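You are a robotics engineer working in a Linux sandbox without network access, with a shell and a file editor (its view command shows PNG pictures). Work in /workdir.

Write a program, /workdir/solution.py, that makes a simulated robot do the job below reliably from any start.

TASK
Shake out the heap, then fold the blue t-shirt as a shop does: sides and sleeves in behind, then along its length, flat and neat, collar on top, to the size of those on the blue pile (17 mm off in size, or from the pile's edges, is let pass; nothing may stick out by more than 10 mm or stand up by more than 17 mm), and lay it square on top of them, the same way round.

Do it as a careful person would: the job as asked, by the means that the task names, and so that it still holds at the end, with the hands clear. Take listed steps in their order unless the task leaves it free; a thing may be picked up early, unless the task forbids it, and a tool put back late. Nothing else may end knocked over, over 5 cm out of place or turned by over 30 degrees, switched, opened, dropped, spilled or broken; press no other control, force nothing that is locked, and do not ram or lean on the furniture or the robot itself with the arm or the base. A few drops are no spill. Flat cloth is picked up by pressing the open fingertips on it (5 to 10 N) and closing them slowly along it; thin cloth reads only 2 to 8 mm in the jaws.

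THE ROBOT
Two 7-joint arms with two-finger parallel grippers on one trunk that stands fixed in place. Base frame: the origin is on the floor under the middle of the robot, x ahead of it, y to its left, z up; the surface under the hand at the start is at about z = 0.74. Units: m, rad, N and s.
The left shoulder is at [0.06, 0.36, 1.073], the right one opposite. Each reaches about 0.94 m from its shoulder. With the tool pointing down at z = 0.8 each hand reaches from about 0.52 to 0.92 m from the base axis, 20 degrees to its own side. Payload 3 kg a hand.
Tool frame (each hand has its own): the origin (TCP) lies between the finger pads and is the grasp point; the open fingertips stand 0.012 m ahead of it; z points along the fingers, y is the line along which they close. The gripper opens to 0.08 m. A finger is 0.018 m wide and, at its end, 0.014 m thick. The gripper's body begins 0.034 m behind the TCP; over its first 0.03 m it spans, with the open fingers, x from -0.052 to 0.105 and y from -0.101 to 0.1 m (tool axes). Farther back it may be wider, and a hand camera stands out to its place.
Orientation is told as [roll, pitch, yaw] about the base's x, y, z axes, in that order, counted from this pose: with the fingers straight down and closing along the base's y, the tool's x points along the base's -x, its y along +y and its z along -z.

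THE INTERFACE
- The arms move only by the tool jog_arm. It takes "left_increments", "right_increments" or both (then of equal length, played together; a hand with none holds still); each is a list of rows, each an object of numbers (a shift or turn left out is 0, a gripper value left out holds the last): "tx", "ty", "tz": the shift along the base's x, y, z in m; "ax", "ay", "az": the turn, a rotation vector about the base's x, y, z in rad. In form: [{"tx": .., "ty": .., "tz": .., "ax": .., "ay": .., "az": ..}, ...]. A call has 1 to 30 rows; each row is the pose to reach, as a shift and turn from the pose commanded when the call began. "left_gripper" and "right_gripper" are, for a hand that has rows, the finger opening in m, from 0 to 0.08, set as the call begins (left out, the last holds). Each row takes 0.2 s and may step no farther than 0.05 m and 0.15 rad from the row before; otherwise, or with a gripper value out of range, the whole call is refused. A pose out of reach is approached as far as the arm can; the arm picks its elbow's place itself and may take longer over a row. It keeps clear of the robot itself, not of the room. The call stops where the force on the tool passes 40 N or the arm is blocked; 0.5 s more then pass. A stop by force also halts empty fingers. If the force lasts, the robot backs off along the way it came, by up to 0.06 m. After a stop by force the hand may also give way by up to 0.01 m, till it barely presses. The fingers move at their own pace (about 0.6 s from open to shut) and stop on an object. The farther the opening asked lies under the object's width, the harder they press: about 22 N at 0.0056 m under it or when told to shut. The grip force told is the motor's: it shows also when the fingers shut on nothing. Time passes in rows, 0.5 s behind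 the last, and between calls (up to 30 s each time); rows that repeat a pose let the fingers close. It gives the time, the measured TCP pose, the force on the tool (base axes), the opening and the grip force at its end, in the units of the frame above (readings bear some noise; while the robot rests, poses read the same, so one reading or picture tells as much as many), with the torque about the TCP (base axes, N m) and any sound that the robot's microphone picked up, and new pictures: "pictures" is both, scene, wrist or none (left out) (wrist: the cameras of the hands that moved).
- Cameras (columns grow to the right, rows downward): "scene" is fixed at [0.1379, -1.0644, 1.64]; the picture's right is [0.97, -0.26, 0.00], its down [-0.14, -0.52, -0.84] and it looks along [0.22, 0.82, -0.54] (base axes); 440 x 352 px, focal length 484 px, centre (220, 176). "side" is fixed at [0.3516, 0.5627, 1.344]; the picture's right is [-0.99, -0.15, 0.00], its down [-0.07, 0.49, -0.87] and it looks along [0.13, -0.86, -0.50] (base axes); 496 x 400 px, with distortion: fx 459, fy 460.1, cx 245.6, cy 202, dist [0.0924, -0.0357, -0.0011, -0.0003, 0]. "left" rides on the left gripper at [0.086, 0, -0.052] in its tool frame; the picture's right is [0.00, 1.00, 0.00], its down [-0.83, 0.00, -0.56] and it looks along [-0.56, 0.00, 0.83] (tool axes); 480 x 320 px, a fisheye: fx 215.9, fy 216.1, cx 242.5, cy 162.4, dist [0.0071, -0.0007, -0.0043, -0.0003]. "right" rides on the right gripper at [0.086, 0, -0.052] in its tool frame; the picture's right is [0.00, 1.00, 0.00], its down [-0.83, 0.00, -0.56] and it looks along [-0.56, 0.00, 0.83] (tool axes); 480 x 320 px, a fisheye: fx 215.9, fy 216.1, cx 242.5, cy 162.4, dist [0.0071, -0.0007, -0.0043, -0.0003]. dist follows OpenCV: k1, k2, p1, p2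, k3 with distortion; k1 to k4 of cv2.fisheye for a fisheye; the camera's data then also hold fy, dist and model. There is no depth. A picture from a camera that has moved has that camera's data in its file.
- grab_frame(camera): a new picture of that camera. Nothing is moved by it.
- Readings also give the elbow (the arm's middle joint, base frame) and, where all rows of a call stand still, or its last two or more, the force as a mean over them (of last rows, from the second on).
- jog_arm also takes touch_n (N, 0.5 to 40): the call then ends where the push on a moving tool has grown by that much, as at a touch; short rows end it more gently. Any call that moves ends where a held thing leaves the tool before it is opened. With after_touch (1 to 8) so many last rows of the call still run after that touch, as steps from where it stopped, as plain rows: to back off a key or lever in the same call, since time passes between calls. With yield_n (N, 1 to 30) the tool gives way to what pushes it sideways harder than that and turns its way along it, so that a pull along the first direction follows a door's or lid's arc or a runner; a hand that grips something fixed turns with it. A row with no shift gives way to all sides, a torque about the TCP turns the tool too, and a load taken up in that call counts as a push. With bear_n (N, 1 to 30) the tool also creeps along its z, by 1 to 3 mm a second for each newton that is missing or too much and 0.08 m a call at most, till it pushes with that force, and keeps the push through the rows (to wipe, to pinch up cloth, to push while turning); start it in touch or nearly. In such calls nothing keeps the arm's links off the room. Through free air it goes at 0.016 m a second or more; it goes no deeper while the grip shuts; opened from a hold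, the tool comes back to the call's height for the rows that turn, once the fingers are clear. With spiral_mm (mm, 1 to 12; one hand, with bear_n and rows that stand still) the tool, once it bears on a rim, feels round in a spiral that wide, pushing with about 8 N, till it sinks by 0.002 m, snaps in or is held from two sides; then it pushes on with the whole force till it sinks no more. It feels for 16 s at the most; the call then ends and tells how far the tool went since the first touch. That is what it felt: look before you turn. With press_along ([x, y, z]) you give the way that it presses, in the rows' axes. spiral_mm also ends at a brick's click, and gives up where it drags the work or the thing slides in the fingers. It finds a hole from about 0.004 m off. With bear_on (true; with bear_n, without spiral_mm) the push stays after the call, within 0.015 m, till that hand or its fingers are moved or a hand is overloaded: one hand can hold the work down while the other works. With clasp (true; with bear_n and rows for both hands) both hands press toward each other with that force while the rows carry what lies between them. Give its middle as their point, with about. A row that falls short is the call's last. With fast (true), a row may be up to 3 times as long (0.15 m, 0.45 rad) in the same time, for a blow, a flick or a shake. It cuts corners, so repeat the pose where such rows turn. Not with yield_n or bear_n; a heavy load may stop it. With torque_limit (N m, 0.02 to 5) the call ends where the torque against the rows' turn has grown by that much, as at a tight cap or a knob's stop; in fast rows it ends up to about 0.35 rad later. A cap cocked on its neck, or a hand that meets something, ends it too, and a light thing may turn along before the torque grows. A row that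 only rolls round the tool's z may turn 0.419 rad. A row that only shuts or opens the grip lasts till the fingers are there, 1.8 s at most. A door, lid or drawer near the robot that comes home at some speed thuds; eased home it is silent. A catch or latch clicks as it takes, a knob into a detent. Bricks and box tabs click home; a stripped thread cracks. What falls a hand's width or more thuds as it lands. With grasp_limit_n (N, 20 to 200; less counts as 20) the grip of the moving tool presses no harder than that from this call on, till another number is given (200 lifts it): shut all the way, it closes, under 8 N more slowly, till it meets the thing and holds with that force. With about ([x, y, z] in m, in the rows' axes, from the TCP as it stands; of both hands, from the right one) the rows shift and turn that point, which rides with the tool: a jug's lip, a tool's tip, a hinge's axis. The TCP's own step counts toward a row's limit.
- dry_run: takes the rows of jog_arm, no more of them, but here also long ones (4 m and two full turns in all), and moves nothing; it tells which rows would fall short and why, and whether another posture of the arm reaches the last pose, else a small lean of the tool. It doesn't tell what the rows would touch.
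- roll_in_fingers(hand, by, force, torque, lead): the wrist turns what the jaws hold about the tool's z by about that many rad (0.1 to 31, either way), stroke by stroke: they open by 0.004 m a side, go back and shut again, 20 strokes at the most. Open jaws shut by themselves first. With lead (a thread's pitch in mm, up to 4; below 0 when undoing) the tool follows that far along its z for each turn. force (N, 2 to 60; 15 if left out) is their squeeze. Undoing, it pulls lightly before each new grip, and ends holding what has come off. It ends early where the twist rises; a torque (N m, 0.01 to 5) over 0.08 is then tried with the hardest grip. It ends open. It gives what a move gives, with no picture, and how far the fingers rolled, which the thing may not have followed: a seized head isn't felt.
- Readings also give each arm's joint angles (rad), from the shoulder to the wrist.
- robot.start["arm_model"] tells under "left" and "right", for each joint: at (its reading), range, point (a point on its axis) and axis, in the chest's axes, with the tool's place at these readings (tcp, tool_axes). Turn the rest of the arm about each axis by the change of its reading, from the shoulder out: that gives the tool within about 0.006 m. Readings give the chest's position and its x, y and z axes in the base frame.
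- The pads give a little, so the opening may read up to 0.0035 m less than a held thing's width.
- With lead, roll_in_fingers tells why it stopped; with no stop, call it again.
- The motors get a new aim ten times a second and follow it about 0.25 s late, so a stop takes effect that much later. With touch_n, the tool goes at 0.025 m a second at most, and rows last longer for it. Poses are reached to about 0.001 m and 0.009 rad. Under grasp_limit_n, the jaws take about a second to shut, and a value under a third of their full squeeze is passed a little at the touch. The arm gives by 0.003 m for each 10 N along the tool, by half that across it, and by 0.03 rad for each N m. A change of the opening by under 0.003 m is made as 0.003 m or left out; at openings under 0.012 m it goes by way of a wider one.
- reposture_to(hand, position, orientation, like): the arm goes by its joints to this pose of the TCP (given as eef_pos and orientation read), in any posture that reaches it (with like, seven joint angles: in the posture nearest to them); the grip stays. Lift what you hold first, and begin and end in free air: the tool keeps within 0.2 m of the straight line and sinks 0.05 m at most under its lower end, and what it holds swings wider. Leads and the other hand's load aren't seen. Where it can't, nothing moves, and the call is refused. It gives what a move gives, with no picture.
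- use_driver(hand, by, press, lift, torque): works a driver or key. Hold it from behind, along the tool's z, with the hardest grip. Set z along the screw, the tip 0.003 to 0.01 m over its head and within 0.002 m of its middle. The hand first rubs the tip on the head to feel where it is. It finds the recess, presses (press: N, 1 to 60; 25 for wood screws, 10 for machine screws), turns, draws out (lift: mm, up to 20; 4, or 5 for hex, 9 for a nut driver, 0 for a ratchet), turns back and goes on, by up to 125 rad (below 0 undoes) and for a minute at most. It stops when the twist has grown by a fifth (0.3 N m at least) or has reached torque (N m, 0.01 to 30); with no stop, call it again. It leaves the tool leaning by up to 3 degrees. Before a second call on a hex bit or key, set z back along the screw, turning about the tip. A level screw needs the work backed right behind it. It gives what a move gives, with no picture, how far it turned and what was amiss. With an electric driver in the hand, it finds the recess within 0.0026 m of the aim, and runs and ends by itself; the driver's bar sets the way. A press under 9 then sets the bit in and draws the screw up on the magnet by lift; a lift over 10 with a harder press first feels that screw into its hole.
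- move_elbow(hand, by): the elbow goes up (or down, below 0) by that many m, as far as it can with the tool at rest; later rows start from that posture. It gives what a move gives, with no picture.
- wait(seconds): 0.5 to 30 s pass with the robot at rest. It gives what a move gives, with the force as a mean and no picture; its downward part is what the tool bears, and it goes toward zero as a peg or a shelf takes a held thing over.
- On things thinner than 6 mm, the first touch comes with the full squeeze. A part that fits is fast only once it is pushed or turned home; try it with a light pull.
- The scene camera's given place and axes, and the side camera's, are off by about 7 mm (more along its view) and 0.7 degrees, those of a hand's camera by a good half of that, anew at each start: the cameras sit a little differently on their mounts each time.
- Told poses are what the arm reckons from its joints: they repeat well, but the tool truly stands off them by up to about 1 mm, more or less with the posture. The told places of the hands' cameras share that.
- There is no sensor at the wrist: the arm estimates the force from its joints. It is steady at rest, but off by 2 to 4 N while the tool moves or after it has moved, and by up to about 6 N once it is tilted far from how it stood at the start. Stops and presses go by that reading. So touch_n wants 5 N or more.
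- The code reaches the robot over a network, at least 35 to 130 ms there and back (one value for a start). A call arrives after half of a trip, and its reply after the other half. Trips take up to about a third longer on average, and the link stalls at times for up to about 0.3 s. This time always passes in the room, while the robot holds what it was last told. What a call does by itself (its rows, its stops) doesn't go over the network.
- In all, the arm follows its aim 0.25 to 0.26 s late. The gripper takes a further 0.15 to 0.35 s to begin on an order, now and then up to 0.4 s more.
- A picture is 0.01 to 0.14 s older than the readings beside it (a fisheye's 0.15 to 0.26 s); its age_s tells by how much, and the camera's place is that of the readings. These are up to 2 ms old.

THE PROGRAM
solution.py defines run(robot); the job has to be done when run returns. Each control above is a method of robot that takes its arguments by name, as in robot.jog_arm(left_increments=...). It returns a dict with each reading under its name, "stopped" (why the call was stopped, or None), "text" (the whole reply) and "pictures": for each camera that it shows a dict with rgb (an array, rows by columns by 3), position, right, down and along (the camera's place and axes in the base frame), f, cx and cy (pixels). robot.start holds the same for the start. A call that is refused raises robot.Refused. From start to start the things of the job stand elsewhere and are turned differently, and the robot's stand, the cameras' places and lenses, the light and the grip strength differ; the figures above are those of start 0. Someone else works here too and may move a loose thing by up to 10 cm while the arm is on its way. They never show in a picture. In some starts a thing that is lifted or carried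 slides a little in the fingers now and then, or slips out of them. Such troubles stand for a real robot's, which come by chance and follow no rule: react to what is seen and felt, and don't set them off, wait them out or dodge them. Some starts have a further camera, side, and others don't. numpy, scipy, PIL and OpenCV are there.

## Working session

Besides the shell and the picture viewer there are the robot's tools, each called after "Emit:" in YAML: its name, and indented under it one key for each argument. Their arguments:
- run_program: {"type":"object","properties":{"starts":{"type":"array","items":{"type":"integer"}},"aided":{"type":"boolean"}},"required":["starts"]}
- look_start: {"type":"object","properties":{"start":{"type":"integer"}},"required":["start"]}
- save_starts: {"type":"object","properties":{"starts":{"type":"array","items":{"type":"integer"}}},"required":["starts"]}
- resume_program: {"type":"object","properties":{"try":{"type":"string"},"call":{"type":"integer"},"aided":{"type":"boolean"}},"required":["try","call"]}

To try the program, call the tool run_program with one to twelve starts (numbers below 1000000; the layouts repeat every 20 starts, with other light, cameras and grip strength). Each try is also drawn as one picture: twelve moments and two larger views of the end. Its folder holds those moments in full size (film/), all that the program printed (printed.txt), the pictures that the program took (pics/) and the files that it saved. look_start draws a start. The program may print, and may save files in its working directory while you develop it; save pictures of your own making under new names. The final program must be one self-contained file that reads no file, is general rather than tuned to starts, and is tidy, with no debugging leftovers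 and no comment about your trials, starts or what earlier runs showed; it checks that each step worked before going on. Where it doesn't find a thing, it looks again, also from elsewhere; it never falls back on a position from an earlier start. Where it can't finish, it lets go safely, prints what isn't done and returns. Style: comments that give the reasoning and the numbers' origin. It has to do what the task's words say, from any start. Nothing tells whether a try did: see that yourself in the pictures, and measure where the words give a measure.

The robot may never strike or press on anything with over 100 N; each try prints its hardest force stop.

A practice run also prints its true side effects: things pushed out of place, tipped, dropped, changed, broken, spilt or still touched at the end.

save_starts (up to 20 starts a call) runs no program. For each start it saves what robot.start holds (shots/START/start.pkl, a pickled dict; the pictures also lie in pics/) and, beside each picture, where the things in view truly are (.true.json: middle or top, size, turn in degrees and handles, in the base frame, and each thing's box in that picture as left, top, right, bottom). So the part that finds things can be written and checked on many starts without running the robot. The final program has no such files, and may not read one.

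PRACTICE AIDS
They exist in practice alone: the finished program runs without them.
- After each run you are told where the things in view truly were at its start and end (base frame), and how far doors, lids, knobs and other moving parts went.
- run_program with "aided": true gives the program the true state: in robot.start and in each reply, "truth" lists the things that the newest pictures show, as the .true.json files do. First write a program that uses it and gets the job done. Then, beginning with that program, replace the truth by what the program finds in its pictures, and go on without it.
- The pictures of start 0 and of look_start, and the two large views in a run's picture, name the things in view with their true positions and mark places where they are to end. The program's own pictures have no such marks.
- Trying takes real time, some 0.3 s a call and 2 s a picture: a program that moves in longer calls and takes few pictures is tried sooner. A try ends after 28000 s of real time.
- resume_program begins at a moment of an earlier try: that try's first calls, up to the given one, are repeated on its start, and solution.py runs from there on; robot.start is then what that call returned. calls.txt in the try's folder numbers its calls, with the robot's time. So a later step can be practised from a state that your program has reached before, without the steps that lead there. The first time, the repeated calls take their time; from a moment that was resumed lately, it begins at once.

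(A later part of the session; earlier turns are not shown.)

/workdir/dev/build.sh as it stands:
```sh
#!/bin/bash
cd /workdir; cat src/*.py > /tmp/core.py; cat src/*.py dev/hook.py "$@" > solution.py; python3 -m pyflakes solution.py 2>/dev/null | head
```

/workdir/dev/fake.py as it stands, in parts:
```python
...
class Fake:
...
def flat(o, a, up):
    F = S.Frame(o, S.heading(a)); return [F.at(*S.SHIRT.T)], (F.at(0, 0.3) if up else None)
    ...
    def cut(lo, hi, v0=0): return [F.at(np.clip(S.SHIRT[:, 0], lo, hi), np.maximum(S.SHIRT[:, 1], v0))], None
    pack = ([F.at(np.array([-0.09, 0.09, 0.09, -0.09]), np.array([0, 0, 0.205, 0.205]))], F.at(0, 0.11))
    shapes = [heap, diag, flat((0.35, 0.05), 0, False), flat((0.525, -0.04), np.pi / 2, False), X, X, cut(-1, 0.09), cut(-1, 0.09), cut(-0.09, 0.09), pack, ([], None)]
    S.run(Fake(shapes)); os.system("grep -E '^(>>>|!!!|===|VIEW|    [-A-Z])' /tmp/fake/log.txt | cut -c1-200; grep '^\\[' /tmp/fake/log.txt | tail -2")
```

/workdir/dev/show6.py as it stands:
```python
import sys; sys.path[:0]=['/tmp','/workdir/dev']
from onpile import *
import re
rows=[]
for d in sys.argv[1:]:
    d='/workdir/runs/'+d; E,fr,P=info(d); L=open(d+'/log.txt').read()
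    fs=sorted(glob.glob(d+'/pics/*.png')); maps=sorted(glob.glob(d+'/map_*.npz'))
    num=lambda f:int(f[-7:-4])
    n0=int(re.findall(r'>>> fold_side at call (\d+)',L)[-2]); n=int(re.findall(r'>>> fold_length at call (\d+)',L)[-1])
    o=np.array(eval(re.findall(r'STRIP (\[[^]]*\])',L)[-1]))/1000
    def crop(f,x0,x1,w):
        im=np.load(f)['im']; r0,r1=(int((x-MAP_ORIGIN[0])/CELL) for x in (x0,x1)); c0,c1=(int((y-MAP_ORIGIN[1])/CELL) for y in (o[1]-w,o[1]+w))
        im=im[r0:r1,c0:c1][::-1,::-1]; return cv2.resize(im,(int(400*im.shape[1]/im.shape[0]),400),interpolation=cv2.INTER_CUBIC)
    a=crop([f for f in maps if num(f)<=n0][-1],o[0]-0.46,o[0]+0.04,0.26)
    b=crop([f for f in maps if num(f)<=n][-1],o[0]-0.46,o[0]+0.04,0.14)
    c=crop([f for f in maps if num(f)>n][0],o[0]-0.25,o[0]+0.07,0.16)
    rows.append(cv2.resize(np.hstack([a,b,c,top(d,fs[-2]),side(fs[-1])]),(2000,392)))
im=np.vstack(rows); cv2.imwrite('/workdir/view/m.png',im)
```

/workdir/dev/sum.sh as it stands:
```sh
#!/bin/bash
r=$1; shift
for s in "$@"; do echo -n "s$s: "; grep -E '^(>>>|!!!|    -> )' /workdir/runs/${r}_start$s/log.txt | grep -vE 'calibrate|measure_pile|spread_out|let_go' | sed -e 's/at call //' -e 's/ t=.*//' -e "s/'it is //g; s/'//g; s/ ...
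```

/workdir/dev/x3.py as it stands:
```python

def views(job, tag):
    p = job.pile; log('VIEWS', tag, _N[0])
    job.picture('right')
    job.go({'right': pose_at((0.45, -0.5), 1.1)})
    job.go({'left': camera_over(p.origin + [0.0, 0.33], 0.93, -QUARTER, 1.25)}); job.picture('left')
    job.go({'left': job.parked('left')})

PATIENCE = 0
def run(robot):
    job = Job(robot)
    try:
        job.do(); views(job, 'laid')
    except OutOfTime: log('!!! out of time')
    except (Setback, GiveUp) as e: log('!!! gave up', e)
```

```bash
cd /workdir; python3 - <<'E'
s=open('dev/fake.py').read()
s=s.replace("shapes = [heap, diag, flat((0.35, 0.05), 0, False), flat((0.525, -0.04), np.pi / 2, False), X, X, cut(-1, 0.09)","shapes = [heap, diag, flat((0.35, 0.05), 0, False), diag, flat((0.35, 0.05), 0, True), X, X, cut(-1, 0.09)")
open('dev/fake.py','w').write(s)
E
dev/build.sh dev/x3.py; time python3 dev/fake.py 2>&1 | tail -60
```

```text
>>> shake_out at call 133 t=188.5 sided
!!! shake_out at call 143: no room for the right hand at the cloth
>>> let_go at call 143 t=207.0
=== look at call 151 area=0.1028
>>> lay_by_corners at call 151 t=217.2
    -> span 0.412
=== look at call 170 area=0.1406
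    -> U -1
>>> turn_over at call 170 t=242.1
    -> span 0.270
=== look at call 186 area=0.1407
    -> D 180
    -> flat 0 [2, 3] [233, 237] hem [5, 5]
    FRAME 186 [722, 51] 0.3 
    FLANK 1 [155, 155, 157, 156, 156, 156, 158, 158, 199, 215, 227, 233, 183, 125]
    FLANK -1 [155, 155, 155, 156, 156, 158, 158, 156, 207, 217, 229, 237, 181, 121]
>>> fold_sides at call 186 t=266.3
>>> fold_side at call 186 t=266.3
    OVER tip [153, 5] home [153, 5] line 97 end [37, 28] yaw off 0
=== look at call 197 area=0.1407
    FRAME 197 [722, 49] 0.3 [1]
    FLANK 1 [153, 153, 155, 155, 155, 154, 156, 156, 198, 214, 225, 231, 181, 123]
    FLANK -1 [157, 157, 157, 157, 158, 160, 160, 158, 208, 218, 231, 239, 183, 123]
>>> push_in at call 197 t=280.0 1
    OVER tip [231, 335] home [233, 335] line 98 end [-37, 342] yaw off 0
=== look at call 208 area=0.1075
    FRAME 208 [722, 49] -0.1 [1]
    FLANK 1 [87, 89, 89, 89, 89, 89, 89, 87, 87, 87, 87, 87, 89, 81]
    FLANK -1 [157, 157, 157, 157, 157, 159, 159, 159, 205, 217, 229, 237, 185, 121]
>>> fold_side at call 208 t=293.5
    OVER tip [-155, 4] home [-155, 4] line 97 end [-34, 27] yaw off 0
=== look at call 219 area=0.1075
    FRAME 219 [722, 49] 0.1 [1, -1]
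    FLANK 1 [87, 89, 89, 89, 89, 89, 89, 87, 87, 87, 87, 87, 89, 81]
    FLANK -1 [157, 157, 157, 157, 157, 159, 159, 157, 207, 217, 229, 237, 181, 121]
>>> push_in at call 219 t=307.2 -1
=== look at call 228 area=0.1075
    FRAME 228 [722, 49] 0.1 [1, -1]
    FLANK 1 [87, 89, 89, 89, 89, 89, 89, 87, 87, 87, 87, 87, 89, 81]
    FLANK -1 [157, 157, 157, 157, 157, 159, 159, 157, 207, 217, 229, 237, 181, 121]
    OVER tip [-237, 333] home [-237, 334] line 98 end [-6, 327] yaw off -30
=== look at call 239 area=0.0738
    FRAME 239 [722, 50] 0.2 [1, -1]
    FLANK 1 [88, 90, 90, 89, 89, 89, 89, 87, 89, 87, 87, 86, 86, 82]
    FLANK -1 [88, 88, 89, 89, 89, 89, 89, 89, 89, 89, 89, 90, 90, 84]
    STRIP [722, 49] width 176 [178, 178, 178, 178, 178, 178, 178, 178, 176, 178, 176, 176, 176, 176, 176, 176, 178]
>>> fold_length at call 239 t=330.2
=== look at call 250 area=0.0363
    PACKET [-89, 89, -2, 204]
    FOLD [516, 49] -0.0 width 178 at v [0, 206]
>>> stack at call 250 t=344.5
>>> measure_pile at call 250 t=344.5
    PILE {"origin": [0.4406, -0.3297], "along": [0.9799, 0.1994], "across": [-0.1994, 0.9799], "width": 0.1748, "length": 0.2136, "top": 0.7766, "emblem": [0.4077, -0.3366]}
    EMBLEM 0 [0, -34] [0, -34]
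>>> inspect_stack at call 262 t=364.9
    EMBLEM 0.02 [0, -32] [0, -34]
    ONPILE [-83, 83, -102, 101]
VIEWS laid 265
[269] snap left picture<views
[270] go<views  t=373.0 real=15 L[0.45, 0.42, 1.08, 0.0, -0.0, 0.0] w=0.08 F=[0.0, 0.0, 0.0] 
real	0m17.414s
user	0m15.598s
sys	0m1.093s
```

Emit:
run_program:
  starts: [20,21,22,23,24,27,30,31]
  aided: true

```text
start 20: the program ran to its end; ended at 379 s after 204 calls; force stops 1, the hardest at 40 N; side effects: none; picture: runs/030_start20/film.png
truly, at the start (base frame, m): blue t-shirt middle [0.42, -0.087, 0.774], its own corners (two of the hem, then the upper outer ends) [[0.409, -0.12, 0.741], [0.398, -0.063, 0.742], [0.411, 0.026, 0.741], [0.463, -0.14, 0.741]], the middle of its top edge [0.415, -0.062, 0.797], 18% lying open; folded blue t-shirt middle [0.438, -0.314, 0.771], turned -75.0 degrees; folded blue t-shirt middle [0.448, -0.302, 0.75], turned -77.0 degrees; icing bottle middle [0.468, -0.59, 0.791], turned -90.0 degrees; icing bottle middle [0.548, -0.59, 0.791], turned -90.0 degrees; icing bottle middle [0.388, -0.59, 0.791], turned -90.0 degrees; washing basket middle [0.773, -0.37, 0.777], turned -90.0 degrees; small dropper bottle middle [0.308, 0.369, 0.773], turned -115.0 degrees; small dropper bottle middle [0.348, 0.411, 0.773], turned -65.0 degrees; grass nozzle middle [0.498, -0.66, 0.756], turned -90.0 degrees; star nozzle middle [0.438, -0.66, 0.759], turned -90.0 degrees
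truly, at the end (base frame, m): blue t-shirt middle [0.574, 0.004, 0.746], its own corners (two of the hem, then the upper outer ends) [[0.359, -0.143, 0.742], [0.373, 0.171, 0.743], [0.676, 0.238, 0.753], [0.648, -0.169, 0.764]], the middle of its top edge [0.622, -0.014, 0.746], 76% lying open; folded blue t-shirt middle [0.438, -0.314, 0.771], turned -75.0 degrees; folded blue t-shirt middle [0.448, -0.302, 0.75], turned -77.0 degrees

start 21: the program ran to its end; ended at 399 s after 227 calls; force stops 0; side effects: none; picture: runs/030_start21/film.png
truly, at the start (base frame, m): blue t-shirt middle [0.464, -0.082, 0.776], its own corners (two of the hem, then the upper outer ends) [[0.529, -0.083, 0.742], [0.469, -0.088, 0.741], [0.427, 0.013, 0.741], [0.517, -0.158, 0.746]], the middle of its top edge [0.376, -0.081, 0.75], 19% lying open; folded blue t-shirt middle [0.46, -0.351, 0.771], turned -90.0 degrees; folded blue t-shirt middle [0.47, -0.348, 0.75], turned -93.0 degrees; small dropper bottle middle [0.358, 0.369, 0.773], turned -115.0 degrees; small dropper bottle middle [0.398, 0.411, 0.773], turned -65.0 degrees
truly, at the end (base frame, m): blue t-shirt middle [0.447, -0.348, 0.795], its own corners (two of the hem, then the upper outer ends) [[0.537, -0.32, 0.794], [0.511, -0.398, 0.795], [0.493, -0.322, 0.797], [0.488, -0.38, 0.79]], the middle of its top edge [0.558, -0.342, 0.783], 28% lying open; small dropper bottle middle [0.398, 0.411, 0.773], turned -65.0 degrees; small dropper bottle middle [0.398, 0.495, 0.773], turned -115.0 degrees; small dropper bottle middle [0.358, 0.453, 0.773], turned -90.0 degrees; small dropper bottle middle [0.358, 0.369, 0.773], turned -115.0 degrees; icing bottle middle [0.438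, -0.59, 0.791], turned -90.0 degrees; colour holder middle [0.468, 0.495, 0.753], turned -90.0 degrees; icing bottle middle [0.518, -0.59, 0.791], turned -90.0 degrees; small dropper bottle middle [0.358, 0.537, 0.773], turned -65.0 degrees; small dropper bottle middle [0.398, 0.579, 0.773], turned -90.0 degrees; folded blue t-shirt middle [0.46, -0.351, 0.771], turned -90.0 degrees; icing bottle middle [0.598, -0.59, 0.791], turned -90.0 degrees; star nozzle middle [0.488, -0.66, 0.759], turned -90.0 degrees; round nozzle middle [0.428, -0.66, 0.758], turned -90.0 degrees; small dropper bottle middle [0.358, 0.621, 0.773], turned -115.0 degrees; folded blue t-shirt middle [0.47, -0.348, 0.75], turned -93.0 degrees

start 22: the program ran to its end; ended at 416 s after 216 calls; force stops 0; side effects: none; picture: runs/030_start22/film.png
truly, at the start (base frame, m): blue t-shirt middle [0.414, -0.082, 0.776], its own corners (two of the hem, then the upper outer ends) [[0.479, -0.083, 0.742], [0.419, -0.088, 0.741], [0.377, 0.013, 0.741], [0.467, -0.158, 0.746]], the middle of its top edge [0.326, -0.081, 0.75], 19% lying open; folded blue t-shirt middle [0.445, -0.357, 0.771], turned -78.0 degrees; folded blue t-shirt middle [0.456, -0.345, 0.75], turned -81.0 degrees; washing basket middle [0.737, -0.358, 0.777], turned -91.0 degrees; icing bottle middle [0.548, -0.59, 0.791], turned -90.0 degrees; icing bottle middle [0.468, -0.59, 0.791], turned -90.0 degrees; small dropper bottle middle [0.308, 0.369, 0.773], turned -115.0 degrees; small dropper bottle middle [0.348, 0.411, 0.773], turned -65.0 degrees; icing bottle middle [0.388, -0.59, 0.791], turned -90.0 degrees
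truly, at the end (base frame, m): blue t-shirt middle [0.595, 0.029, 0.745], its own corners (two of the hem, then the upper outer ends) [[0.393, -0.129, 0.742], [0.387, 0.185, 0.742], [0.684, 0.279, 0.749], [0.691, -0.215, 0.754]], the middle of its top edge [0.605, 0.029, 0.746], 74% lying open; folded blue t-shirt middle [0.445, -0.357, 0.771], turned -78.0 degrees; folded blue t-shirt middle [0.456, -0.345, 0.75], turned -81.0 degrees

start 23: the program ran to its end; ended at 446 s after 242 calls; force stops 0; side effects: none; picture: runs/030_start23/film.png
truly, at the start (base frame, m): blue t-shirt middle [0.512, -0.063, 0.774], its own corners (two of the hem, then the upper outer ends) [[0.523, -0.029, 0.741], [0.534, -0.087, 0.742], [0.521, -0.175, 0.741], [0.469, -0.01, 0.741]], the middle of its top edge [0.517, -0.087, 0.797], 18% lying open; folded blue t-shirt middle [0.572, -0.302, 0.771], turned -102.0 degrees; folded blue t-shirt middle [0.581, -0.304, 0.75], turned -104.0 degrees; small dropper bottle middle [0.408, 0.369, 0.773], turned -115.0 degrees; small dropper bottle middle [0.448, 0.411, 0.773], turned -65.0 degrees
truly, at the end (base frame, m): blue t-shirt middle [0.645, 0.008, 0.75], its own corners (two of the hem, then the upper outer ends) [[0.821, 0.224, 0.749], [0.572, 0.107, 0.741], [0.653, -0.191, 0.768], [0.489, 0.155, 0.741]], the middle of its top edge [0.528, -0.106, 0.742], 56% lying open; folded blue t-shirt middle [0.571, -0.304, 0.771], turned -102.0 degrees; folded blue t-shirt middle [0.581, -0.305, 0.75], turned -105.0 degrees

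start 24: the program ran to its end; ended at 357 s after 197 calls; force stops 0; side effects: none; picture: runs/030_start24/film.png
truly, at the start (base frame, m): blue t-shirt middle [0.412, -0.063, 0.774], its own corners (two of the hem, then the upper outer ends) [[0.423, -0.029, 0.741], [0.434, -0.087, 0.742], [0.421, -0.175, 0.741], [0.369, -0.01, 0.741]], the middle of its top edge [0.417, -0.087, 0.797], 18% lying open; folded blue t-shirt middle [0.456, -0.334, 0.771], turned -58.0 degrees; folded blue t-shirt middle [0.462, -0.329, 0.75], turned -60.0 degrees; washing basket middle [0.768, -0.348, 0.777], turned -87.0 degrees; light switch rocker middle [0.884, -0.55, 1.193], turned to 7.0 degrees (shut -7.0, open 7.0); icing bottle middle [0.548, -0.59, 0.791], turned -90.0 degrees; icing bottle middle [0.468, -0.59, 0.791], turned -90.0 degrees; icing bottle middle [0.388, -0.59, 0.791], turned -90.0 degrees
truly, at the end (base frame, m): blue t-shirt middle [0.44, -0.339, 0.795], its own corners (two of the hem, then the upper outer ends) [[0.501, -0.273, 0.793], [0.502, -0.382, 0.787], [0.488, -0.285, 0.79], [0.49, -0.348, 0.786]], the middle of its top edge [0.527, -0.253, 0.783], 31% lying open; small dropper bottle middle [0.348, 0.411, 0.773], turned -65.0 degrees; icing bottle middle [0.468, -0.59, 0.791], turned -90.0 degrees; icing bottle middle [0.388, -0.59, 0.791], turned -90.0 degrees; colour holder middle [0.418, 0.495, 0.753], turned -90.0 degrees; icing bottle middle [0.548, -0.59, 0.791], turned -90.0 degrees; small dropper bottle middle [0.308, 0.369, 0.773], turned -115.0 degrees; striped tea towel middle [0.607, 0.504, 0.767], its own corners [[0.62, 0.646, 0.766], [0.542, 0.504, 0.745], [0.688, 0.402, 0.747], [0.677, 0.488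, 0.745]], 20% lying open; folded blue t-shirt middle [0.456, -0.334, 0.771], turned -58.0 degrees; towel tray middle [0.593, 0.495, 0.752], turned -90.0 degrees; star nozzle middle [0.438, -0.66, 0.759], turned -90.0 degrees; grass nozzle middle [0.498, -0.66, 0.756], turned -90.0 degrees; round nozzle middle [0.378, -0.66, 0.758], turned -90.0 degrees; folded blue t-shirt middle [0.462, -0.329, 0.75], turned -60.0 degrees; light switch rocker middle [0.884, -0.55, 1.193], turned to 7.0 degrees (shut -7.0, open 7.0)
truly, parts that move: light switch rocker turns from -7 (shut) to 7 (open) degrees: 7 at the start, 7 to 7 on the way, 7 at the end

start 27: the program ran to its end; ended at 380 s after 191 calls; force stops 0; side effects: none; picture: runs/030_start27/film.png
truly, at the start (base frame, m): blue t-shirt middle [0.42, -0.187, 0.774], its own corners (two of the hem, then the upper outer ends) [[0.409, -0.22, 0.741], [0.398, -0.163, 0.742], [0.411, -0.074, 0.741], [0.463, -0.24, 0.741]], the middle of its top edge [0.415, -0.162, 0.797], 18% lying open; folded blue t-shirt middle [0.486, -0.447, 0.771], turned -96.0 degrees; folded blue t-shirt middle [0.496, -0.45, 0.75], turned -98.0 degrees; icing bottle middle [0.468, -0.69, 0.791], turned -90.0 degrees; icing bottle middle [0.388, -0.69, 0.791], turned -90.0 degrees; icing bottle middle [0.548, -0.69, 0.791], turned -90.0 degrees; star nozzle middle [0.438, -0.76, 0.759], turned -90.0 degrees; grass nozzle middle [0.498, -0.76, 0.756], turned -90.0 degrees; round nozzle middle [0.378, -0.76, 0.758], turned -90.0 degrees; washing basket middle [0.759, -0.439, 0.777], turned -92.0 degrees
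truly, at the end (base frame, m): blue t-shirt middle [0.523, -0.063, 0.748], its own corners (two of the hem, then the upper outer ends) [[0.697, 0.066, 0.747], [0.754, -0.172, 0.761], [0.471, -0.15, 0.741], [0.367, 0.092, 0.749]], the middle of its top edge [0.347, -0.126, 0.749], 66% lying open; folded blue t-shirt middle [0.486, -0.447, 0.771], turned -96.0 degrees; folded blue t-shirt middle [0.496, -0.45, 0.75], turned -98.0 degrees

start 30: the program ran to its end; ended at 420 s after 228 calls; force stops 1, the hardest at 40 N; side effects: none; picture: runs/030_start30/film.png
truly, at the start (base frame, m): blue t-shirt middle [0.52, -0.087, 0.774], its own corners (two of the hem, then the upper outer ends) [[0.509, -0.12, 0.741], [0.498, -0.063, 0.742], [0.511, 0.026, 0.741], [0.563, -0.14, 0.741]], the middle of its top edge [0.515, -0.062, 0.797], 18% lying open; folded blue t-shirt middle [0.559, -0.343, 0.771], turned -105.0 degrees; folded blue t-shirt middle [0.568, -0.343, 0.75], turned -107.0 degrees; icing bottle middle [0.488, -0.59, 0.791], turned -90.0 degrees; icing bottle middle [0.568, -0.59, 0.791], turned -90.0 degrees; icing bottle middle [0.648, -0.59, 0.791], turned -90.0 degrees; small dropper bottle middle [0.408, 0.369, 0.773], turned -115.0 degrees; star nozzle middle [0.538, -0.66, 0.759], turned -90.0 degrees; round nozzle middle [0.478, -0.66, 0.758], turned -90.0 degrees; small dropper bottle middle [0.448, 0.411, 0.773], turned -65.0 degrees; grass nozzle middle [0.598, -0.66, 0.756], turned -90.0 degrees
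truly, at the end (base frame, m): blue t-shirt middle [0.629, 0.046, 0.751], its own corners (two of the hem, then the upper outer ends) [[0.676, -0.217, 0.758], [0.51, 0.047, 0.75], [0.841, 0.185, 0.745], [0.437, -0.002, 0.741]], the middle of its top edge [0.606, 0.193, 0.742], 51% lying open; folded blue t-shirt middle [0.559, -0.343, 0.771], turned -105.0 degrees; folded blue t-shirt middle [0.568, -0.343, 0.75], turned -107.0 degrees

start 31: the program ran to its end; ended at 392 s after 201 calls; force stops 0; side effects: none; picture: runs/030_start31/film.png
truly, at the start (base frame, m): blue t-shirt middle [0.414, -0.082, 0.776], its own corners (two of the hem, then the upper outer ends) [[0.479, -0.083, 0.742], [0.419, -0.088, 0.741], [0.377, 0.013, 0.741], [0.467, -0.158, 0.746]], the middle of its top edge [0.326, -0.081, 0.75], 19% lying open; folded blue t-shirt middle [0.458, -0.377, 0.771], turned -83.0 degrees; folded blue t-shirt middle [0.47, -0.368, 0.75], turned -86.0 degrees; washing basket middle [0.737, -0.354, 0.777], turned -97.0 degrees; icing bottle middle [0.548, -0.59, 0.791], turned -90.0 degrees; icing bottle middle [0.468, -0.59, 0.791], turned -90.0 degrees; icing bottle middle [0.388, -0.59, 0.791], turned -90.0 degrees; grass nozzle middle [0.498, -0.66, 0.756], turned -90.0 degrees
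truly, at the end (base frame, m): blue t-shirt middle [0.538, 0.045, 0.746], its own corners (two of the hem, then the upper outer ends) [[0.31, -0.023, 0.742], [0.428, 0.259, 0.742], [0.709, 0.211, 0.755], [0.516, -0.22, 0.747]], the middle of its top edge [0.524, 0.044, 0.746], 70% lying open; folded blue t-shirt middle [0.458, -0.377, 0.771], turned -83.0 degrees; folded blue t-shirt middle [0.47, -0.368, 0.75], turned -86.0 degrees
```

```bash
cd /workdir; dev/sum.sh 030 20 21 22 23 24 27 30 31
```

```text
s20: shake_out 28|span 0.454|corners 69|span 0.292|corners 87|span 0.455|shake_out 102|span 0.455|corners 143|span 0.420|D -78|notflat 101 [48, 49] [95, 194] hem [18, 21]|shake_out 159|span 0.455|corners 187|span 0.415|U -3|!!! out of time|t=379.2 real=3055
s21: shake_out 29|span 0.455|D -20|notflat 159 [48, 79] [234, 265] hem [118, 126]|shake_out 67|span 0.455|corners 94|span 0.455|U 0|turn_over 110|span 0.301|D 177|flat -2 [3, 6] [243, 249] hem [1, -4]|fold_sides 125|fold_side 125|push_in 139|fold_side 153|push_in 167|fold_length 193|stack 207|inspect_stack 219|t=399.2 real=3021
s22: shake_out 29|span 0.454|corners 67|span 0.363|D -109|notflat 69 [16, 31] [239, 221] hem [33, 41]|shake_out 85|span 0.454|corners 113|span 0.357|U -107|turn_over 130|no pair|shake_out 130|span 0.455|corners 156|span 0.455|D 4|notflat -177 [24, 52] [204, 251] hem [98, 102]|shake_out 172|span 0.456|corners 199|span 0.455|D 1|notflat -180 [22, 49] [254, 254] hem [92, 99]|!!! out of time|t=416.0 real=3090
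s23: shake_out 29|span 0.455|corners 70|span 0.455|U 4|turn_over 86|span 0.302|D 180|flat 2 [3, 6] [196, 204] hem [4, -5]|open_sleeve 104|open_sleeve 107|flat 1 [3, 8] [198, 248] hem [0, -2]|open_sleeve 117|flat 2 [3, 8] [197, 248] hem [2, -4]|shake_out 127|span 0.455|corners 157|span 0.423|U 4|turn_over 174|span 0.301|D 178|flat -1 [4, 6] [205, 244] hem [0, -6]|open_sleeve 192|flat 1 [3, 5] [194, 247] hem [4, -3]|open_sleeve 202|flat 3 [4, 4] [187, 248] hem [10, -1]|shake_out 212|span 0.456|!!! out of time|t=445.9 real=3042
s24: shake_out 29|span 0.455|corners 67|span 0.455|U -1|turn_over 82|span 0.302|D -177|flat 3 [7, 9] [188, 194] hem [-1, -1]|open_sleeve 97|open_sleeve 100|flat 3 [3, 6] [226, 237] hem [9, 10]|fold_sides 109|fold_side 109|push_in 120|fold_side 131|push_in 142|fold_length 162|stack 177|inspect_stack 189|t=356.9 real=2793
s27: shake_out 28|!!! shake_out 38: no room for the right hand at the cloth|shake_out 46|span 0.454|corners 85|span 0.340|U -179|turn_over 102|no pair|shake_out 102|span 0.454|corners 130|span 0.299|D -179|notflat -9 [7, 40] [222, 191] hem [42, 89]|shake_out 148|span 0.454|corners 175|span 0.265|D -7|notflat 177 [28, 37] [147, 118] hem [69, 49]|!!! out of time|t=380.0 real=3027
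s30: shake_out 29|span 0.455|corners 70|span 0.455|U 1|turn_over 86|span 0.301|U -178|turn_over 104|no pair|shake_out 104|span 0.454|corners 134|span 0.454|D -4|notflat 176 [19, 44] [218, 248] hem [91, 90]|shake_out 150|span 0.454|corners 180|span 0.414|D 81|notflat -99 [25, 38] [202, 102] hem [87, 85]|shake_out 197|span 0.415|!!! out of time|t=420.0 real=3259
s31: shake_out 29|span 0.455|U -30|turn_over 67|span 0.302|U 178|turn_over 83|no pair|shake_out 83|span 0.455|corners 111|span 0.362|corners 128|span 0.454|corners 145|span 0.350|shake_out 162|span 0.455|D -23|notflat 157 [36, 65] [229, 266] hem [113, 113]|!!! out of time|t=392.0 real=3107
```

```bash
cd /workdir; cat dev/seq.py; python3 dev/seq.py 8 030_start20:0-300 030_start22:0-300 030_start27:0-300 030_start30:0-300 030_start31:0-300
```

```text
# seq.py width run_start:call,call,... : maps (no overlay) at these calls, one row each
import sys,glob; sys.path[:0]=['/tmp','/workdir/dev']
from dv import *
w=int(sys.argv[1]); rows=[]
for a in sys.argv[2:]:
    d,sel=a.split(':'); fs=sorted(glob.glob(f'/workdir/runs/{d}/map_*.npz')); num=lambda f:int(f[-7:-4])
    if '-' in sel: lo,hi=map(int,sel.split('-')); fs=[f for f in fs if lo<=num(f)<=hi]
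    else: fs=[f for f in fs if str(num(f)) in sel.split(',')]
    ims=[]
    for f in fs:
        z=np.load(f); e=float(z['edge']); m=float(z['middle'])
        r0,r1=(int((x-MAP_ORIGIN[0])/CELL) for x in (e-0.02,e+0.6)); c0,c1=(int((y-MAP_ORIGIN[1])/CELL) for y in (m-0.31,m+0.31))
        im=cv2.resize((255*(z['im'][r0:r1,c0:c1][::-1,::-1]/255)**0.85).astype(np.uint8),(w,w),interpolation=cv2.INTER_CUBIC); cv2.putText(im,f'{d[-7:]} {num(f)}',(2,12),0,0.45,(0,0,0),1); ims.append(im)
    rows.append(ims)
n=max(map(len,rows)); cv2.imwrite('/workdir/view/m.png',np.vstack([np.hstack(r+[np.zeros((w,w,3),np.uint8)]*(n-len(r))) for r in rows]))
```

```bash
cd /workdir; python3 dev/seq.py 220 030_start20:0-300 030_start22:0-300 030_start27:0-300 030_start30:0-300 030_start31:0-300; python3 -c "
from PIL import Image; print(Image.open('/workdir/view/m.png').size)"
```

```text
(1980, 1100)
```

View /workdir/view/m.png

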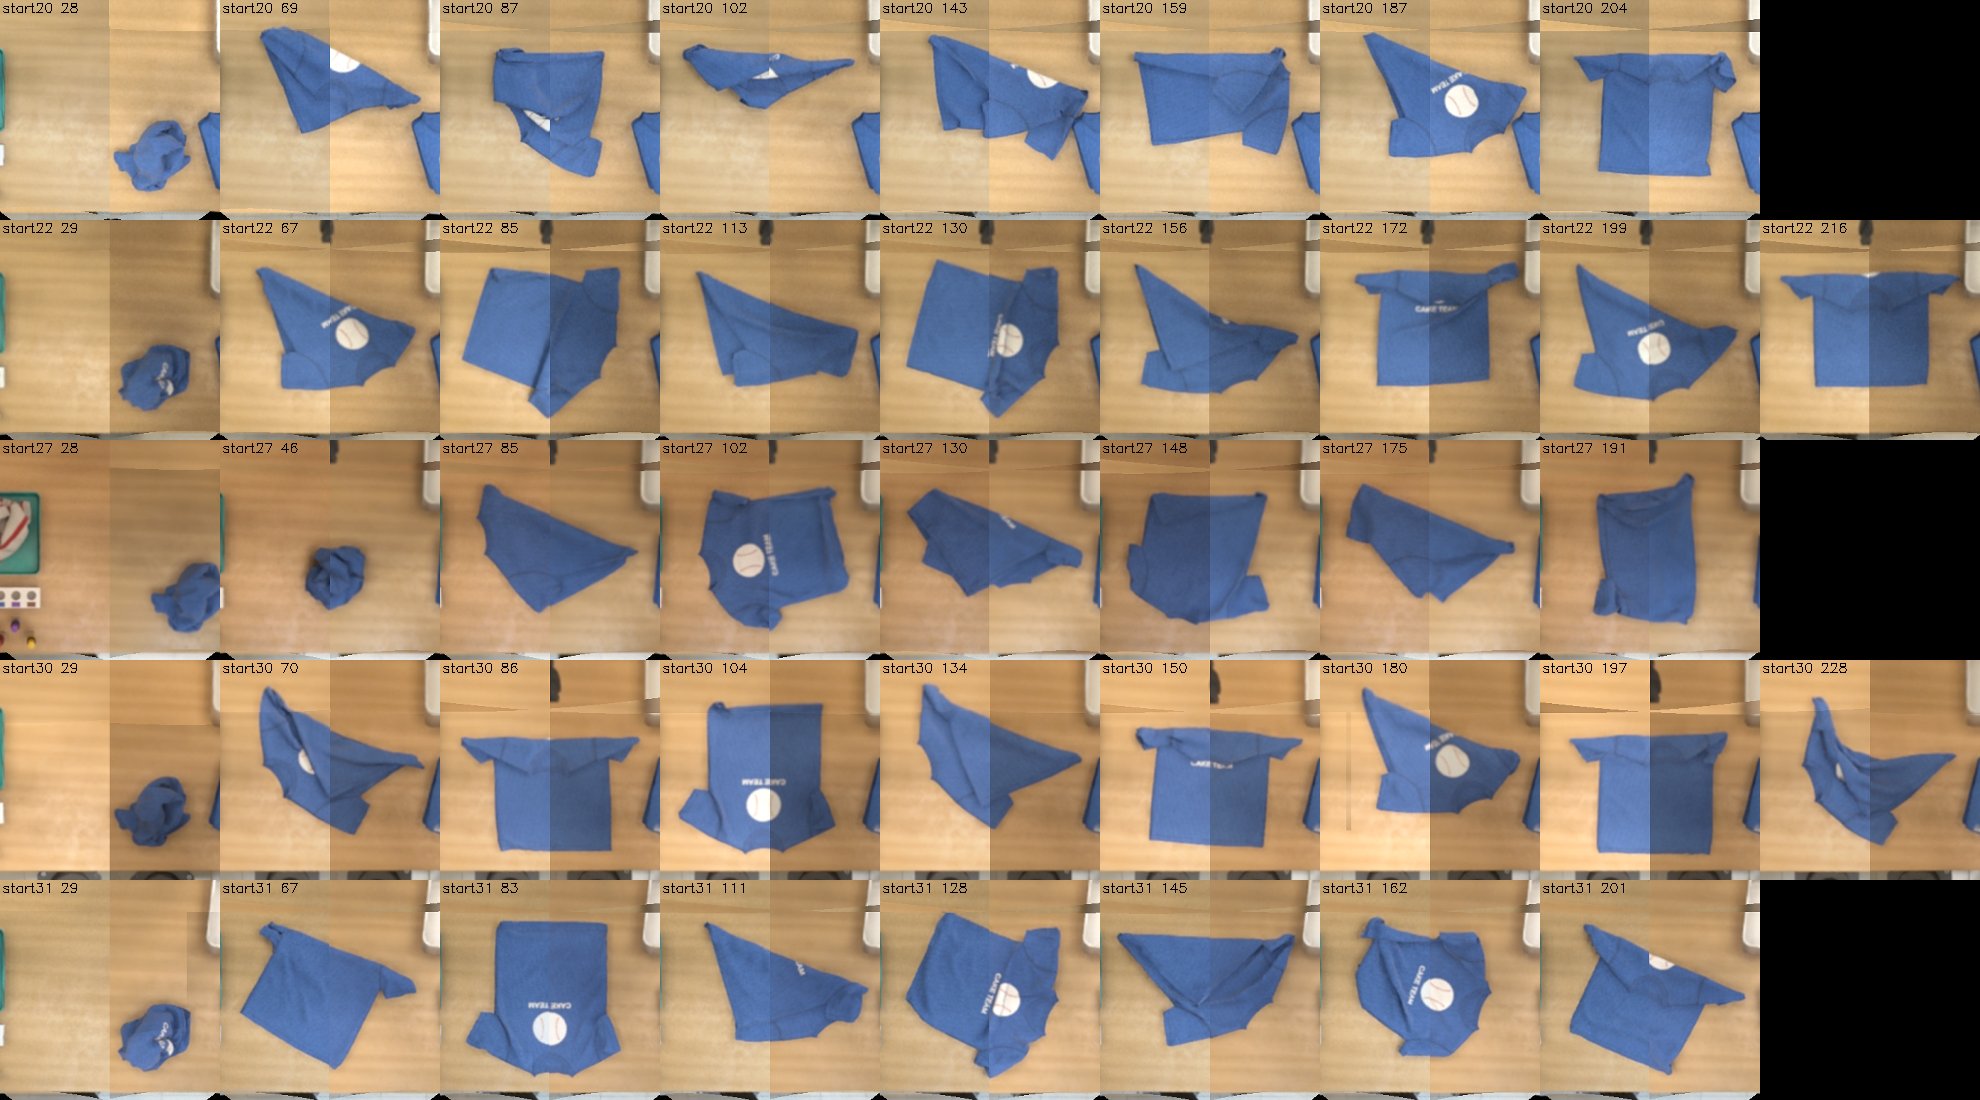

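```bash
cd /workdir; for s in 21 24; do echo s$s; grep -E 'FRAME|FLANK|OVER|STRIP|PACKET|FOLD|EMBLEM|ONPILE|PILE|fault' runs/030_start$s/log.txt | cut -c1-200; done; python3 dev/show6.py 030_start21 030_start24
```

```text
s21
    PILE {"origin": [0.4591, -0.3508], "along": [1.0, 0.0087], "across": [-0.0087, 1.0], "width": 0.1768, "length": 0.2147, "top": 0.7767, "emblem": [0.4275, -0.3492]}
    FRAME 125 [782, 39] -2.1 
    FLANK 1 [158, 159, 158, 159, 160, 159, 160, 161, 207, 222, 243, 239, 180, 129]
    FLANK -1 [161, 162, 159, 160, 160, 161, 162, 163, 208, 223, 245, 243, 190, 129]
    OVER tip [151, 1] home [151, 1] line 98 end [46, 29] yaw off 30
    FRAME 139 [790, 37] -1.8 [1]
    FLANK 1 [83, 90, 101, 114, 127, 134, 141, 148, 203, 224, 239, 227, 178, 129]
    FLANK -1 [159, 158, 155, 157, 157, 159, 160, 162, 209, 224, 249, 239, 188, 131]
    OVER tip [239, 318] home [243, 326] line 99 end [-44, 336] yaw off 0
    FRAME 153 [792, 38] -1.5 [1]
    FLANK 1 [78, 79, 80, 83, 83, 84, 83, 86, 87, 89, 90, 93, 91, 84]
    FLANK -1 [158, 157, 155, 156, 157, 160, 161, 162, 210, 227, 250, 244, 191, 130]
    OVER tip [-146, -6] home [-146, -6] line 96 end [-40, 19] yaw off 0
    FRAME 167 [794, 44] -0.3 [1, -1]
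    FLANK 1 [74, 77, 79, 81, 83, 83, 85, 86, 88, 90, 90, 90, 88, 80]
    FLANK -1 [84, 89, 95, 107, 121, 131, 143, 150, 210, 234, 246, 218, 172, 126]
    FRAME 179 [793, 43] -0.4 [1, -1]
    FLANK 1 [75, 78, 80, 82, 84, 84, 85, 87, 87, 89, 89, 90, 90, 82]
    FLANK -1 [85, 88, 96, 108, 120, 130, 135, 143, 179, 201, 213, 181, 144, 106]
    OVER tip [-213, 305] home [-250, 325] line 97 end [40, 334] yaw off -30
    FRAME 193 [793, 43] -0.5 [1, -1]
    FLANK 1 [73, 77, 78, 80, 82, 85, 85, 87, 87, 90, 90, 90, 88, 80]
    FLANK -1 [71, 73, 72, 76, 80, 82, 81, 83, 81, 80, 82, 82, 84, 82]
    STRIP [793, 41] width 170 [150, 150, 154, 158, 162, 166, 166, 166, 168, 168, 168, 166, 170, 172, 172, 172, 172]
    PACKET [-94, 92, -1, 204]
    FOLD [603, 39] 0.4 width 183 at v [3, 190]
    PILE {"origin": [0.4593, -0.3519], "along": [1.0, 0.0087], "across": [-0.0087, 1.0], "width": 0.176, "length": 0.2143, "top": 0.7767, "emblem": [0.4279, -0.3499]}
    EMBLEM 0 [3, -31] [2, -31]
    EMBLEM 0.02 [10, -27] [2, -31]
    ONPILE [-95, 104, -114, 109]
s24
    PILE {"origin": [0.4546, -0.334], "along": [0.8387, 0.5446], "across": [-0.5446, 0.8387], "width": 0.1744, "length": 0.2132, "top": 0.7784, "emblem": [0.4268, -0.3497]}
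    FRAME 109 [737, 43] 2.5 
    FLANK 1 [148, 155, 156, 155, 155, 156, 157, 159, 197, 212, 223, 226, 197, 137]
    FLANK -1 [158, 157, 155, 156, 156, 155, 158, 159, 209, 230, 237, 228, 200, 131]
    OVER tip [142, 9] home [142, 9] line 97 end [47, 35] yaw off 0
    FRAME 120 [737, 37] 2.1 [1]
    FLANK 1 [90, 101, 112, 125, 132, 139, 144, 151, 200, 229, 246, 233, 192, 135]
    FLANK -1 [158, 157, 156, 155, 158, 159, 160, 162, 211, 232, 240, 232, 206, 141]
    OVER tip [246, 315] home [226, 339] line 98 end [-29, 351] yaw off -30
    FRAME 131 [736, 35] 2.5 [1]
    FLANK 1 [76, 81, 81, 79, 78, 75, 69, 73, 78, 83, 88, 92, 93, 90]
    FLANK -1 [156, 156, 156, 157, 158, 158, 160, 161, 210, 230, 238, 230, 197, 130]
    OVER tip [-155, 1] home [-155, 1] line 99 end [-41, 26] yaw off 0
    FRAME 142 [736, 42] 3.5 [1, -1]
    FLANK 1 [75, 80, 81, 79, 77, 75, 70, 75, 79, 83, 88, 92, 93, 89]
    FLANK -1 [85, 91, 95, 105, 118, 130, 142, 148, 212, 232, 228, 220, 176, 122]
    FRAME 151 [736, 42] 3.6 [1, -1]
    FLANK 1 [75, 80, 81, 79, 79, 75, 71, 74, 80, 84, 88, 91, 92, 90]
    FLANK -1 [85, 91, 97, 105, 119, 131, 141, 148, 206, 226, 221, 213, 171, 119]
    OVER tip [-218, 320] home [-237, 310] line 100 end [38, 318] yaw off -15
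    FRAME 162 [738, 41] 3.1 [1, -1]
    FLANK 1 [74, 79, 80, 78, 78, 77, 71, 75, 80, 84, 88, 92, 93, 90]
    FLANK -1 [88, 92, 95, 95, 92, 93, 91, 85, 83, 80, 80, 78, 75, 69]
    STRIP [737, 55] width 165 [173, 176, 174, 171, 171, 171, 167, 161, 156, 159, 163, 164, 165, 167, 169, 169, 166]
    PACKET [-101, 99, -2, 217]
    FOLD [550, 19] 10.9 width 196 at v [15, 189]
    PILE {"origin": [0.4552, -0.3336], "along": [0.8387, 0.5446], "across": [-0.5446, 0.8387], "width": 0.1744, "length": 0.2128, "top": 0.7784, "emblem": [0.4276, -0.349]}
    EMBLEM 0 [0, -31] [2, -32]
    EMBLEM 0.02 [19, -32] [2, -32]
    ONPILE [-108, 106, -119, 112]
/030_start21 top 0.82 corners u,v [[91, -108], [-84, -106], [-88, 80], [95, 89]] neck [ 9. 98.] centre [  3. -13.] 0.795
/030_start24 top 0.827 corners u,v [[103, -103], [-84, -107], [-87, 92], [106, 78]] neck [ 31. 103.] centre [  4. -16.] 0.795
```

View /workdir/view/m.png

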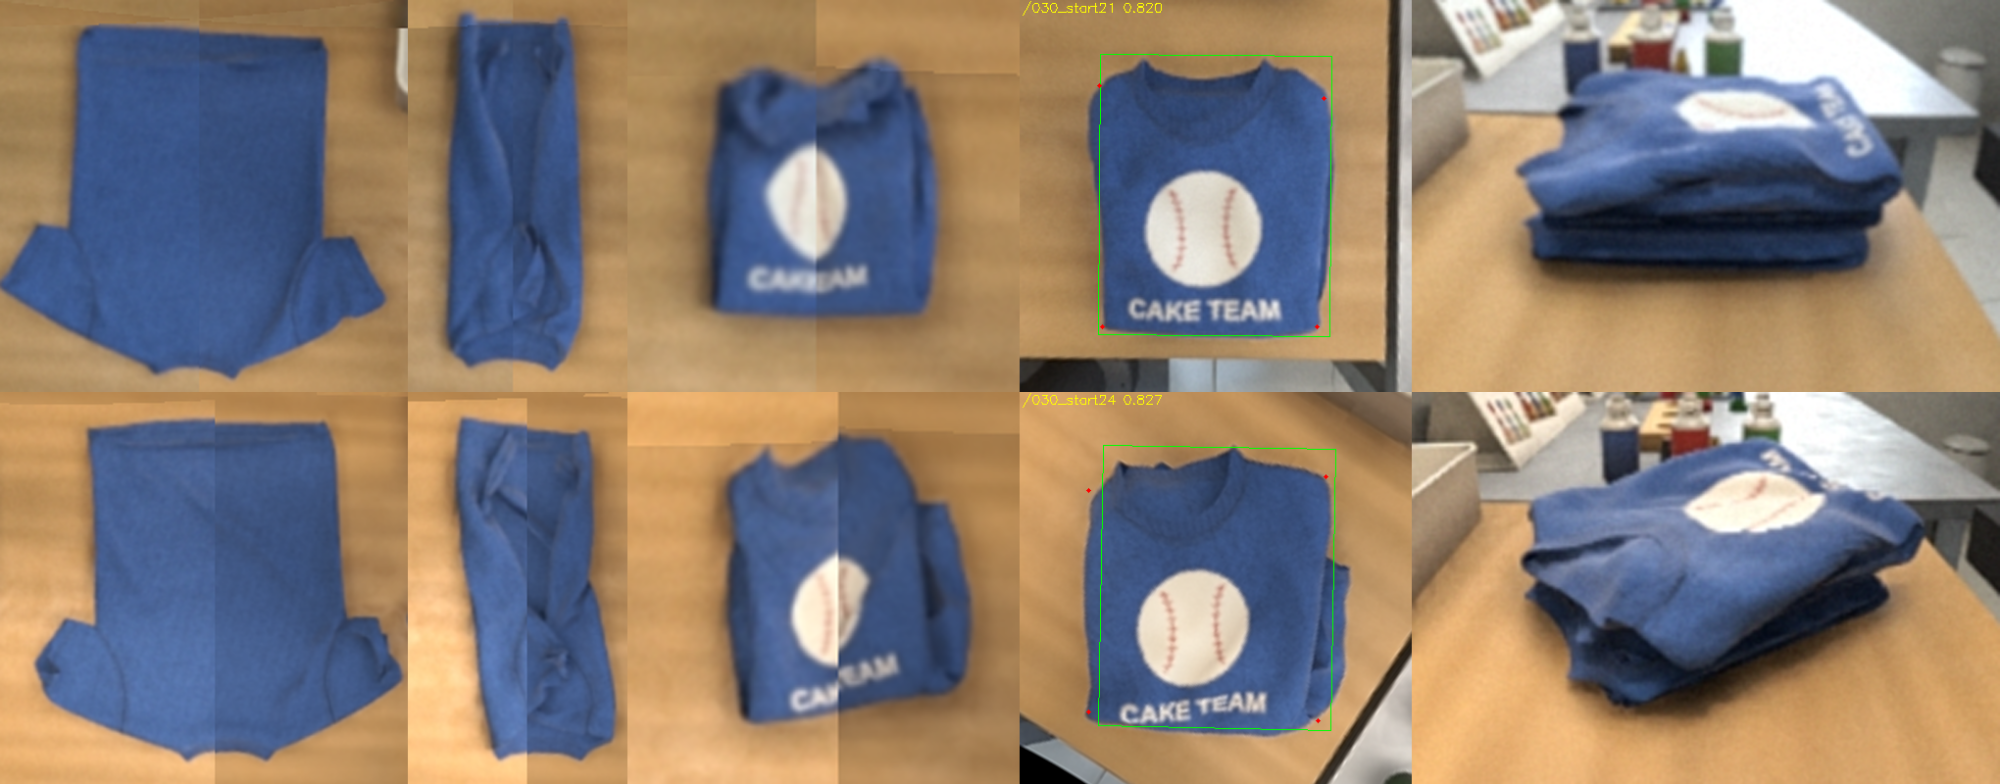

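```bash
cd /workdir; cat dev/t_dbl.py; cat dev/dv.py | head -40; grep -m3 TRUTH runs/030_start27/log.txt
```

```text
import sys,glob,re; sys.path[:0]=['/tmp','/workdir/dev']
from dv import *
w=245; tiles=[]
def tile(f,txt,pts=()):
    z=np.load(f); e=float(z['edge']); m=float(z['middle'])
    im=(255*(z['im']/255)**0.85).astype(np.uint8).copy()
    for p,c in zip(pts,((0,0,255),(0,255,255))):
        r,cc=np.round((np.array(p)-MAP_ORIGIN)/CELL).astype(int); cv2.circle(im,(cc,r),4,c,-1)
    r0,r1=(int((x-MAP_ORIGIN[0])/CELL) for x in (e-0.02,e+0.6)); c0,c1=(int((y-MAP_ORIGIN[1])/CELL) for y in (m-0.31,m+0.31))
    im=cv2.resize(im[r0:r1,c0:c1][::-1,::-1],(w,w),interpolation=cv2.INTER_AREA); cv2.putText(im,txt,(2,12),0,0.42,(0,0,0),1); return im
for pat in sys.argv[1:]:
  for d in sorted(glob.glob('/workdir/runs/%s_start*'%pat)):
    L=open(d+'/log.txt').read(); fs=sorted(glob.glob(d+'/map_*.npz')); num=lambda f:int(f[-7:-4])
    for m in re.finditer(r'>>> (lay_by_corners) at call (\d+)',L):
        c=int(m.group(2)); a=[f for f in fs if num(f)<=c]; b=[f for f in fs if num(f)>c]
        if not a or not b: continue
        rest=L[m.end():]; p=re.search(r'\] pinch<pinch_pair.*L\[([-\d.]+), ([-\d.]+).*R\[([-\d.]+), ([-\d.]+)',rest[:3000]); sp=re.search(r'span ([\d.]+)',rest)
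        pts=np.array(list(map(float,p.groups()))).reshape(2,2) if p else ()
        tiles+=[tile(a[-1],d[-11:]+' %d'%c,pts),tile(b[0],sp.group(1) if sp else '')]
while len(tiles)%8: tiles.append(np.zeros_like(tiles[0]))
cv2.imwrite('/workdir/view/m.png',np.vstack([np.hstack(tiles[i:i+8]) for i in range(0,len(tiles),8)]))
import sys,glob,json,os,pickle; sys.path[:0]=['/tmp','/workdir/dev']
from core import *; from vis import load; from mont import mont
def truth(d,name):
    T={}
    for l in open(d+'/log.txt'):
        if 'TRUTH' in l:
            o=json.loads(l.split('TRUTH')[1])
            if o['name']==name and (name=='blue t-shirt' or o['centre'][2]>0.765): T=o
    return T
class Pic:
    def __init__(s,colour,xr,yr,k=2):
        s.xr,s.yr,s.k=xr,yr,k
        i0,j0=np.round((np.array([xr[0],yr[0]])-MAP_ORIGIN)/CELL).astype(int); i1,j1=np.round((np.array([xr[1],yr[1]])-MAP_ORIGIN)/CELL).astype(int)
        i0=max(i0,0); j0=max(j0,0); i1=min(i1,colour.shape[0]-1); j1=min(j1,colour.shape[1]-1)
        s.top=MAP_ORIGIN+CELL*np.array([i1,j1])
        im=np.clip(colour[i0:i1+1,j0:j1+1][::-1,::-1,::-1],0,255).astype(np.uint8)
        s.im=cv2.resize(im,None,fx=k,fy=k,interpolation=cv2.INTER_CUBIC)
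    def px(s,P): return (((s.top-np.atleast_2d(P)[:,:2])/CELL+0.5)*s.k-0.5)[:,::-1]
    def poly(s,P,c,closed=True): cv2.polylines(s.im,[np.round(s.px(P)*16).astype(np.int32)],closed,c,1,cv2.LINE_AA,4); return s
    def dot(s,P,c,r=3):
        for p in s.px(P): cv2.circle(s.im,tuple(np.round(p).astype(int)),r,c,-1)
        return s
    def mask(s,m,c):
        for q in cv2.findContours(m.astype(np.uint8),cv2.RETR_LIST,cv2.CHAIN_APPROX_NONE)[0]: s.poly(MAP_ORIGIN+CELL*q[:,0,::-1],c)
        return s
    def text(s,t,y=12): cv2.putText(s.im,t,(2,y),0,0.45,(0,255,255),1); return s
def box(t):
    V=heading(np.radians(t['yaw']+90)); U=leftward(V); c=np.array(t['centre'][:2])
    return [c+a*U*t['size'][0]/2+b*V*t['size'][1]/2 for a,b in ((1,1),(1,-1),(-1,-1),(-1,1))]
   TRUTH {"name": "blue t-shirt", "centre": [0.42, -0.187, 0.774], "corners": [[0.328, -0.145, 0.762], [0.409, -0.28, 0.75], [0.512, -0.225, 0.786], [0.412, -0.069, 0.75]], "top_z": 0.854, "own_corners": [[0.409, -0.22, 0.741], [0.398, -0.163, 0.742], [0.411, -0.074, 0.741], [0.463, -0.24, 0.741]], "lies_open": 0.18, "neck": [0.415, -0.162, 0.797]}
   TRUTH {"name": "folded blue t-shirt", "centre": [0.486, -0.447, 0.771], "size": [0.189, 0.229, 0.021], "yaw": -96.0, "tilt": 0, "foot_top_z": [0.761, 0.782]}
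   TRUTH {"name": "folded blue t-shirt", "centre": [0.496, -0.45, 0.75], "size": [0.189, 0.229, 0.021], "yaw": -98.0, "tilt": 0, "foot_top_z": [0.738, 0.762]}
```

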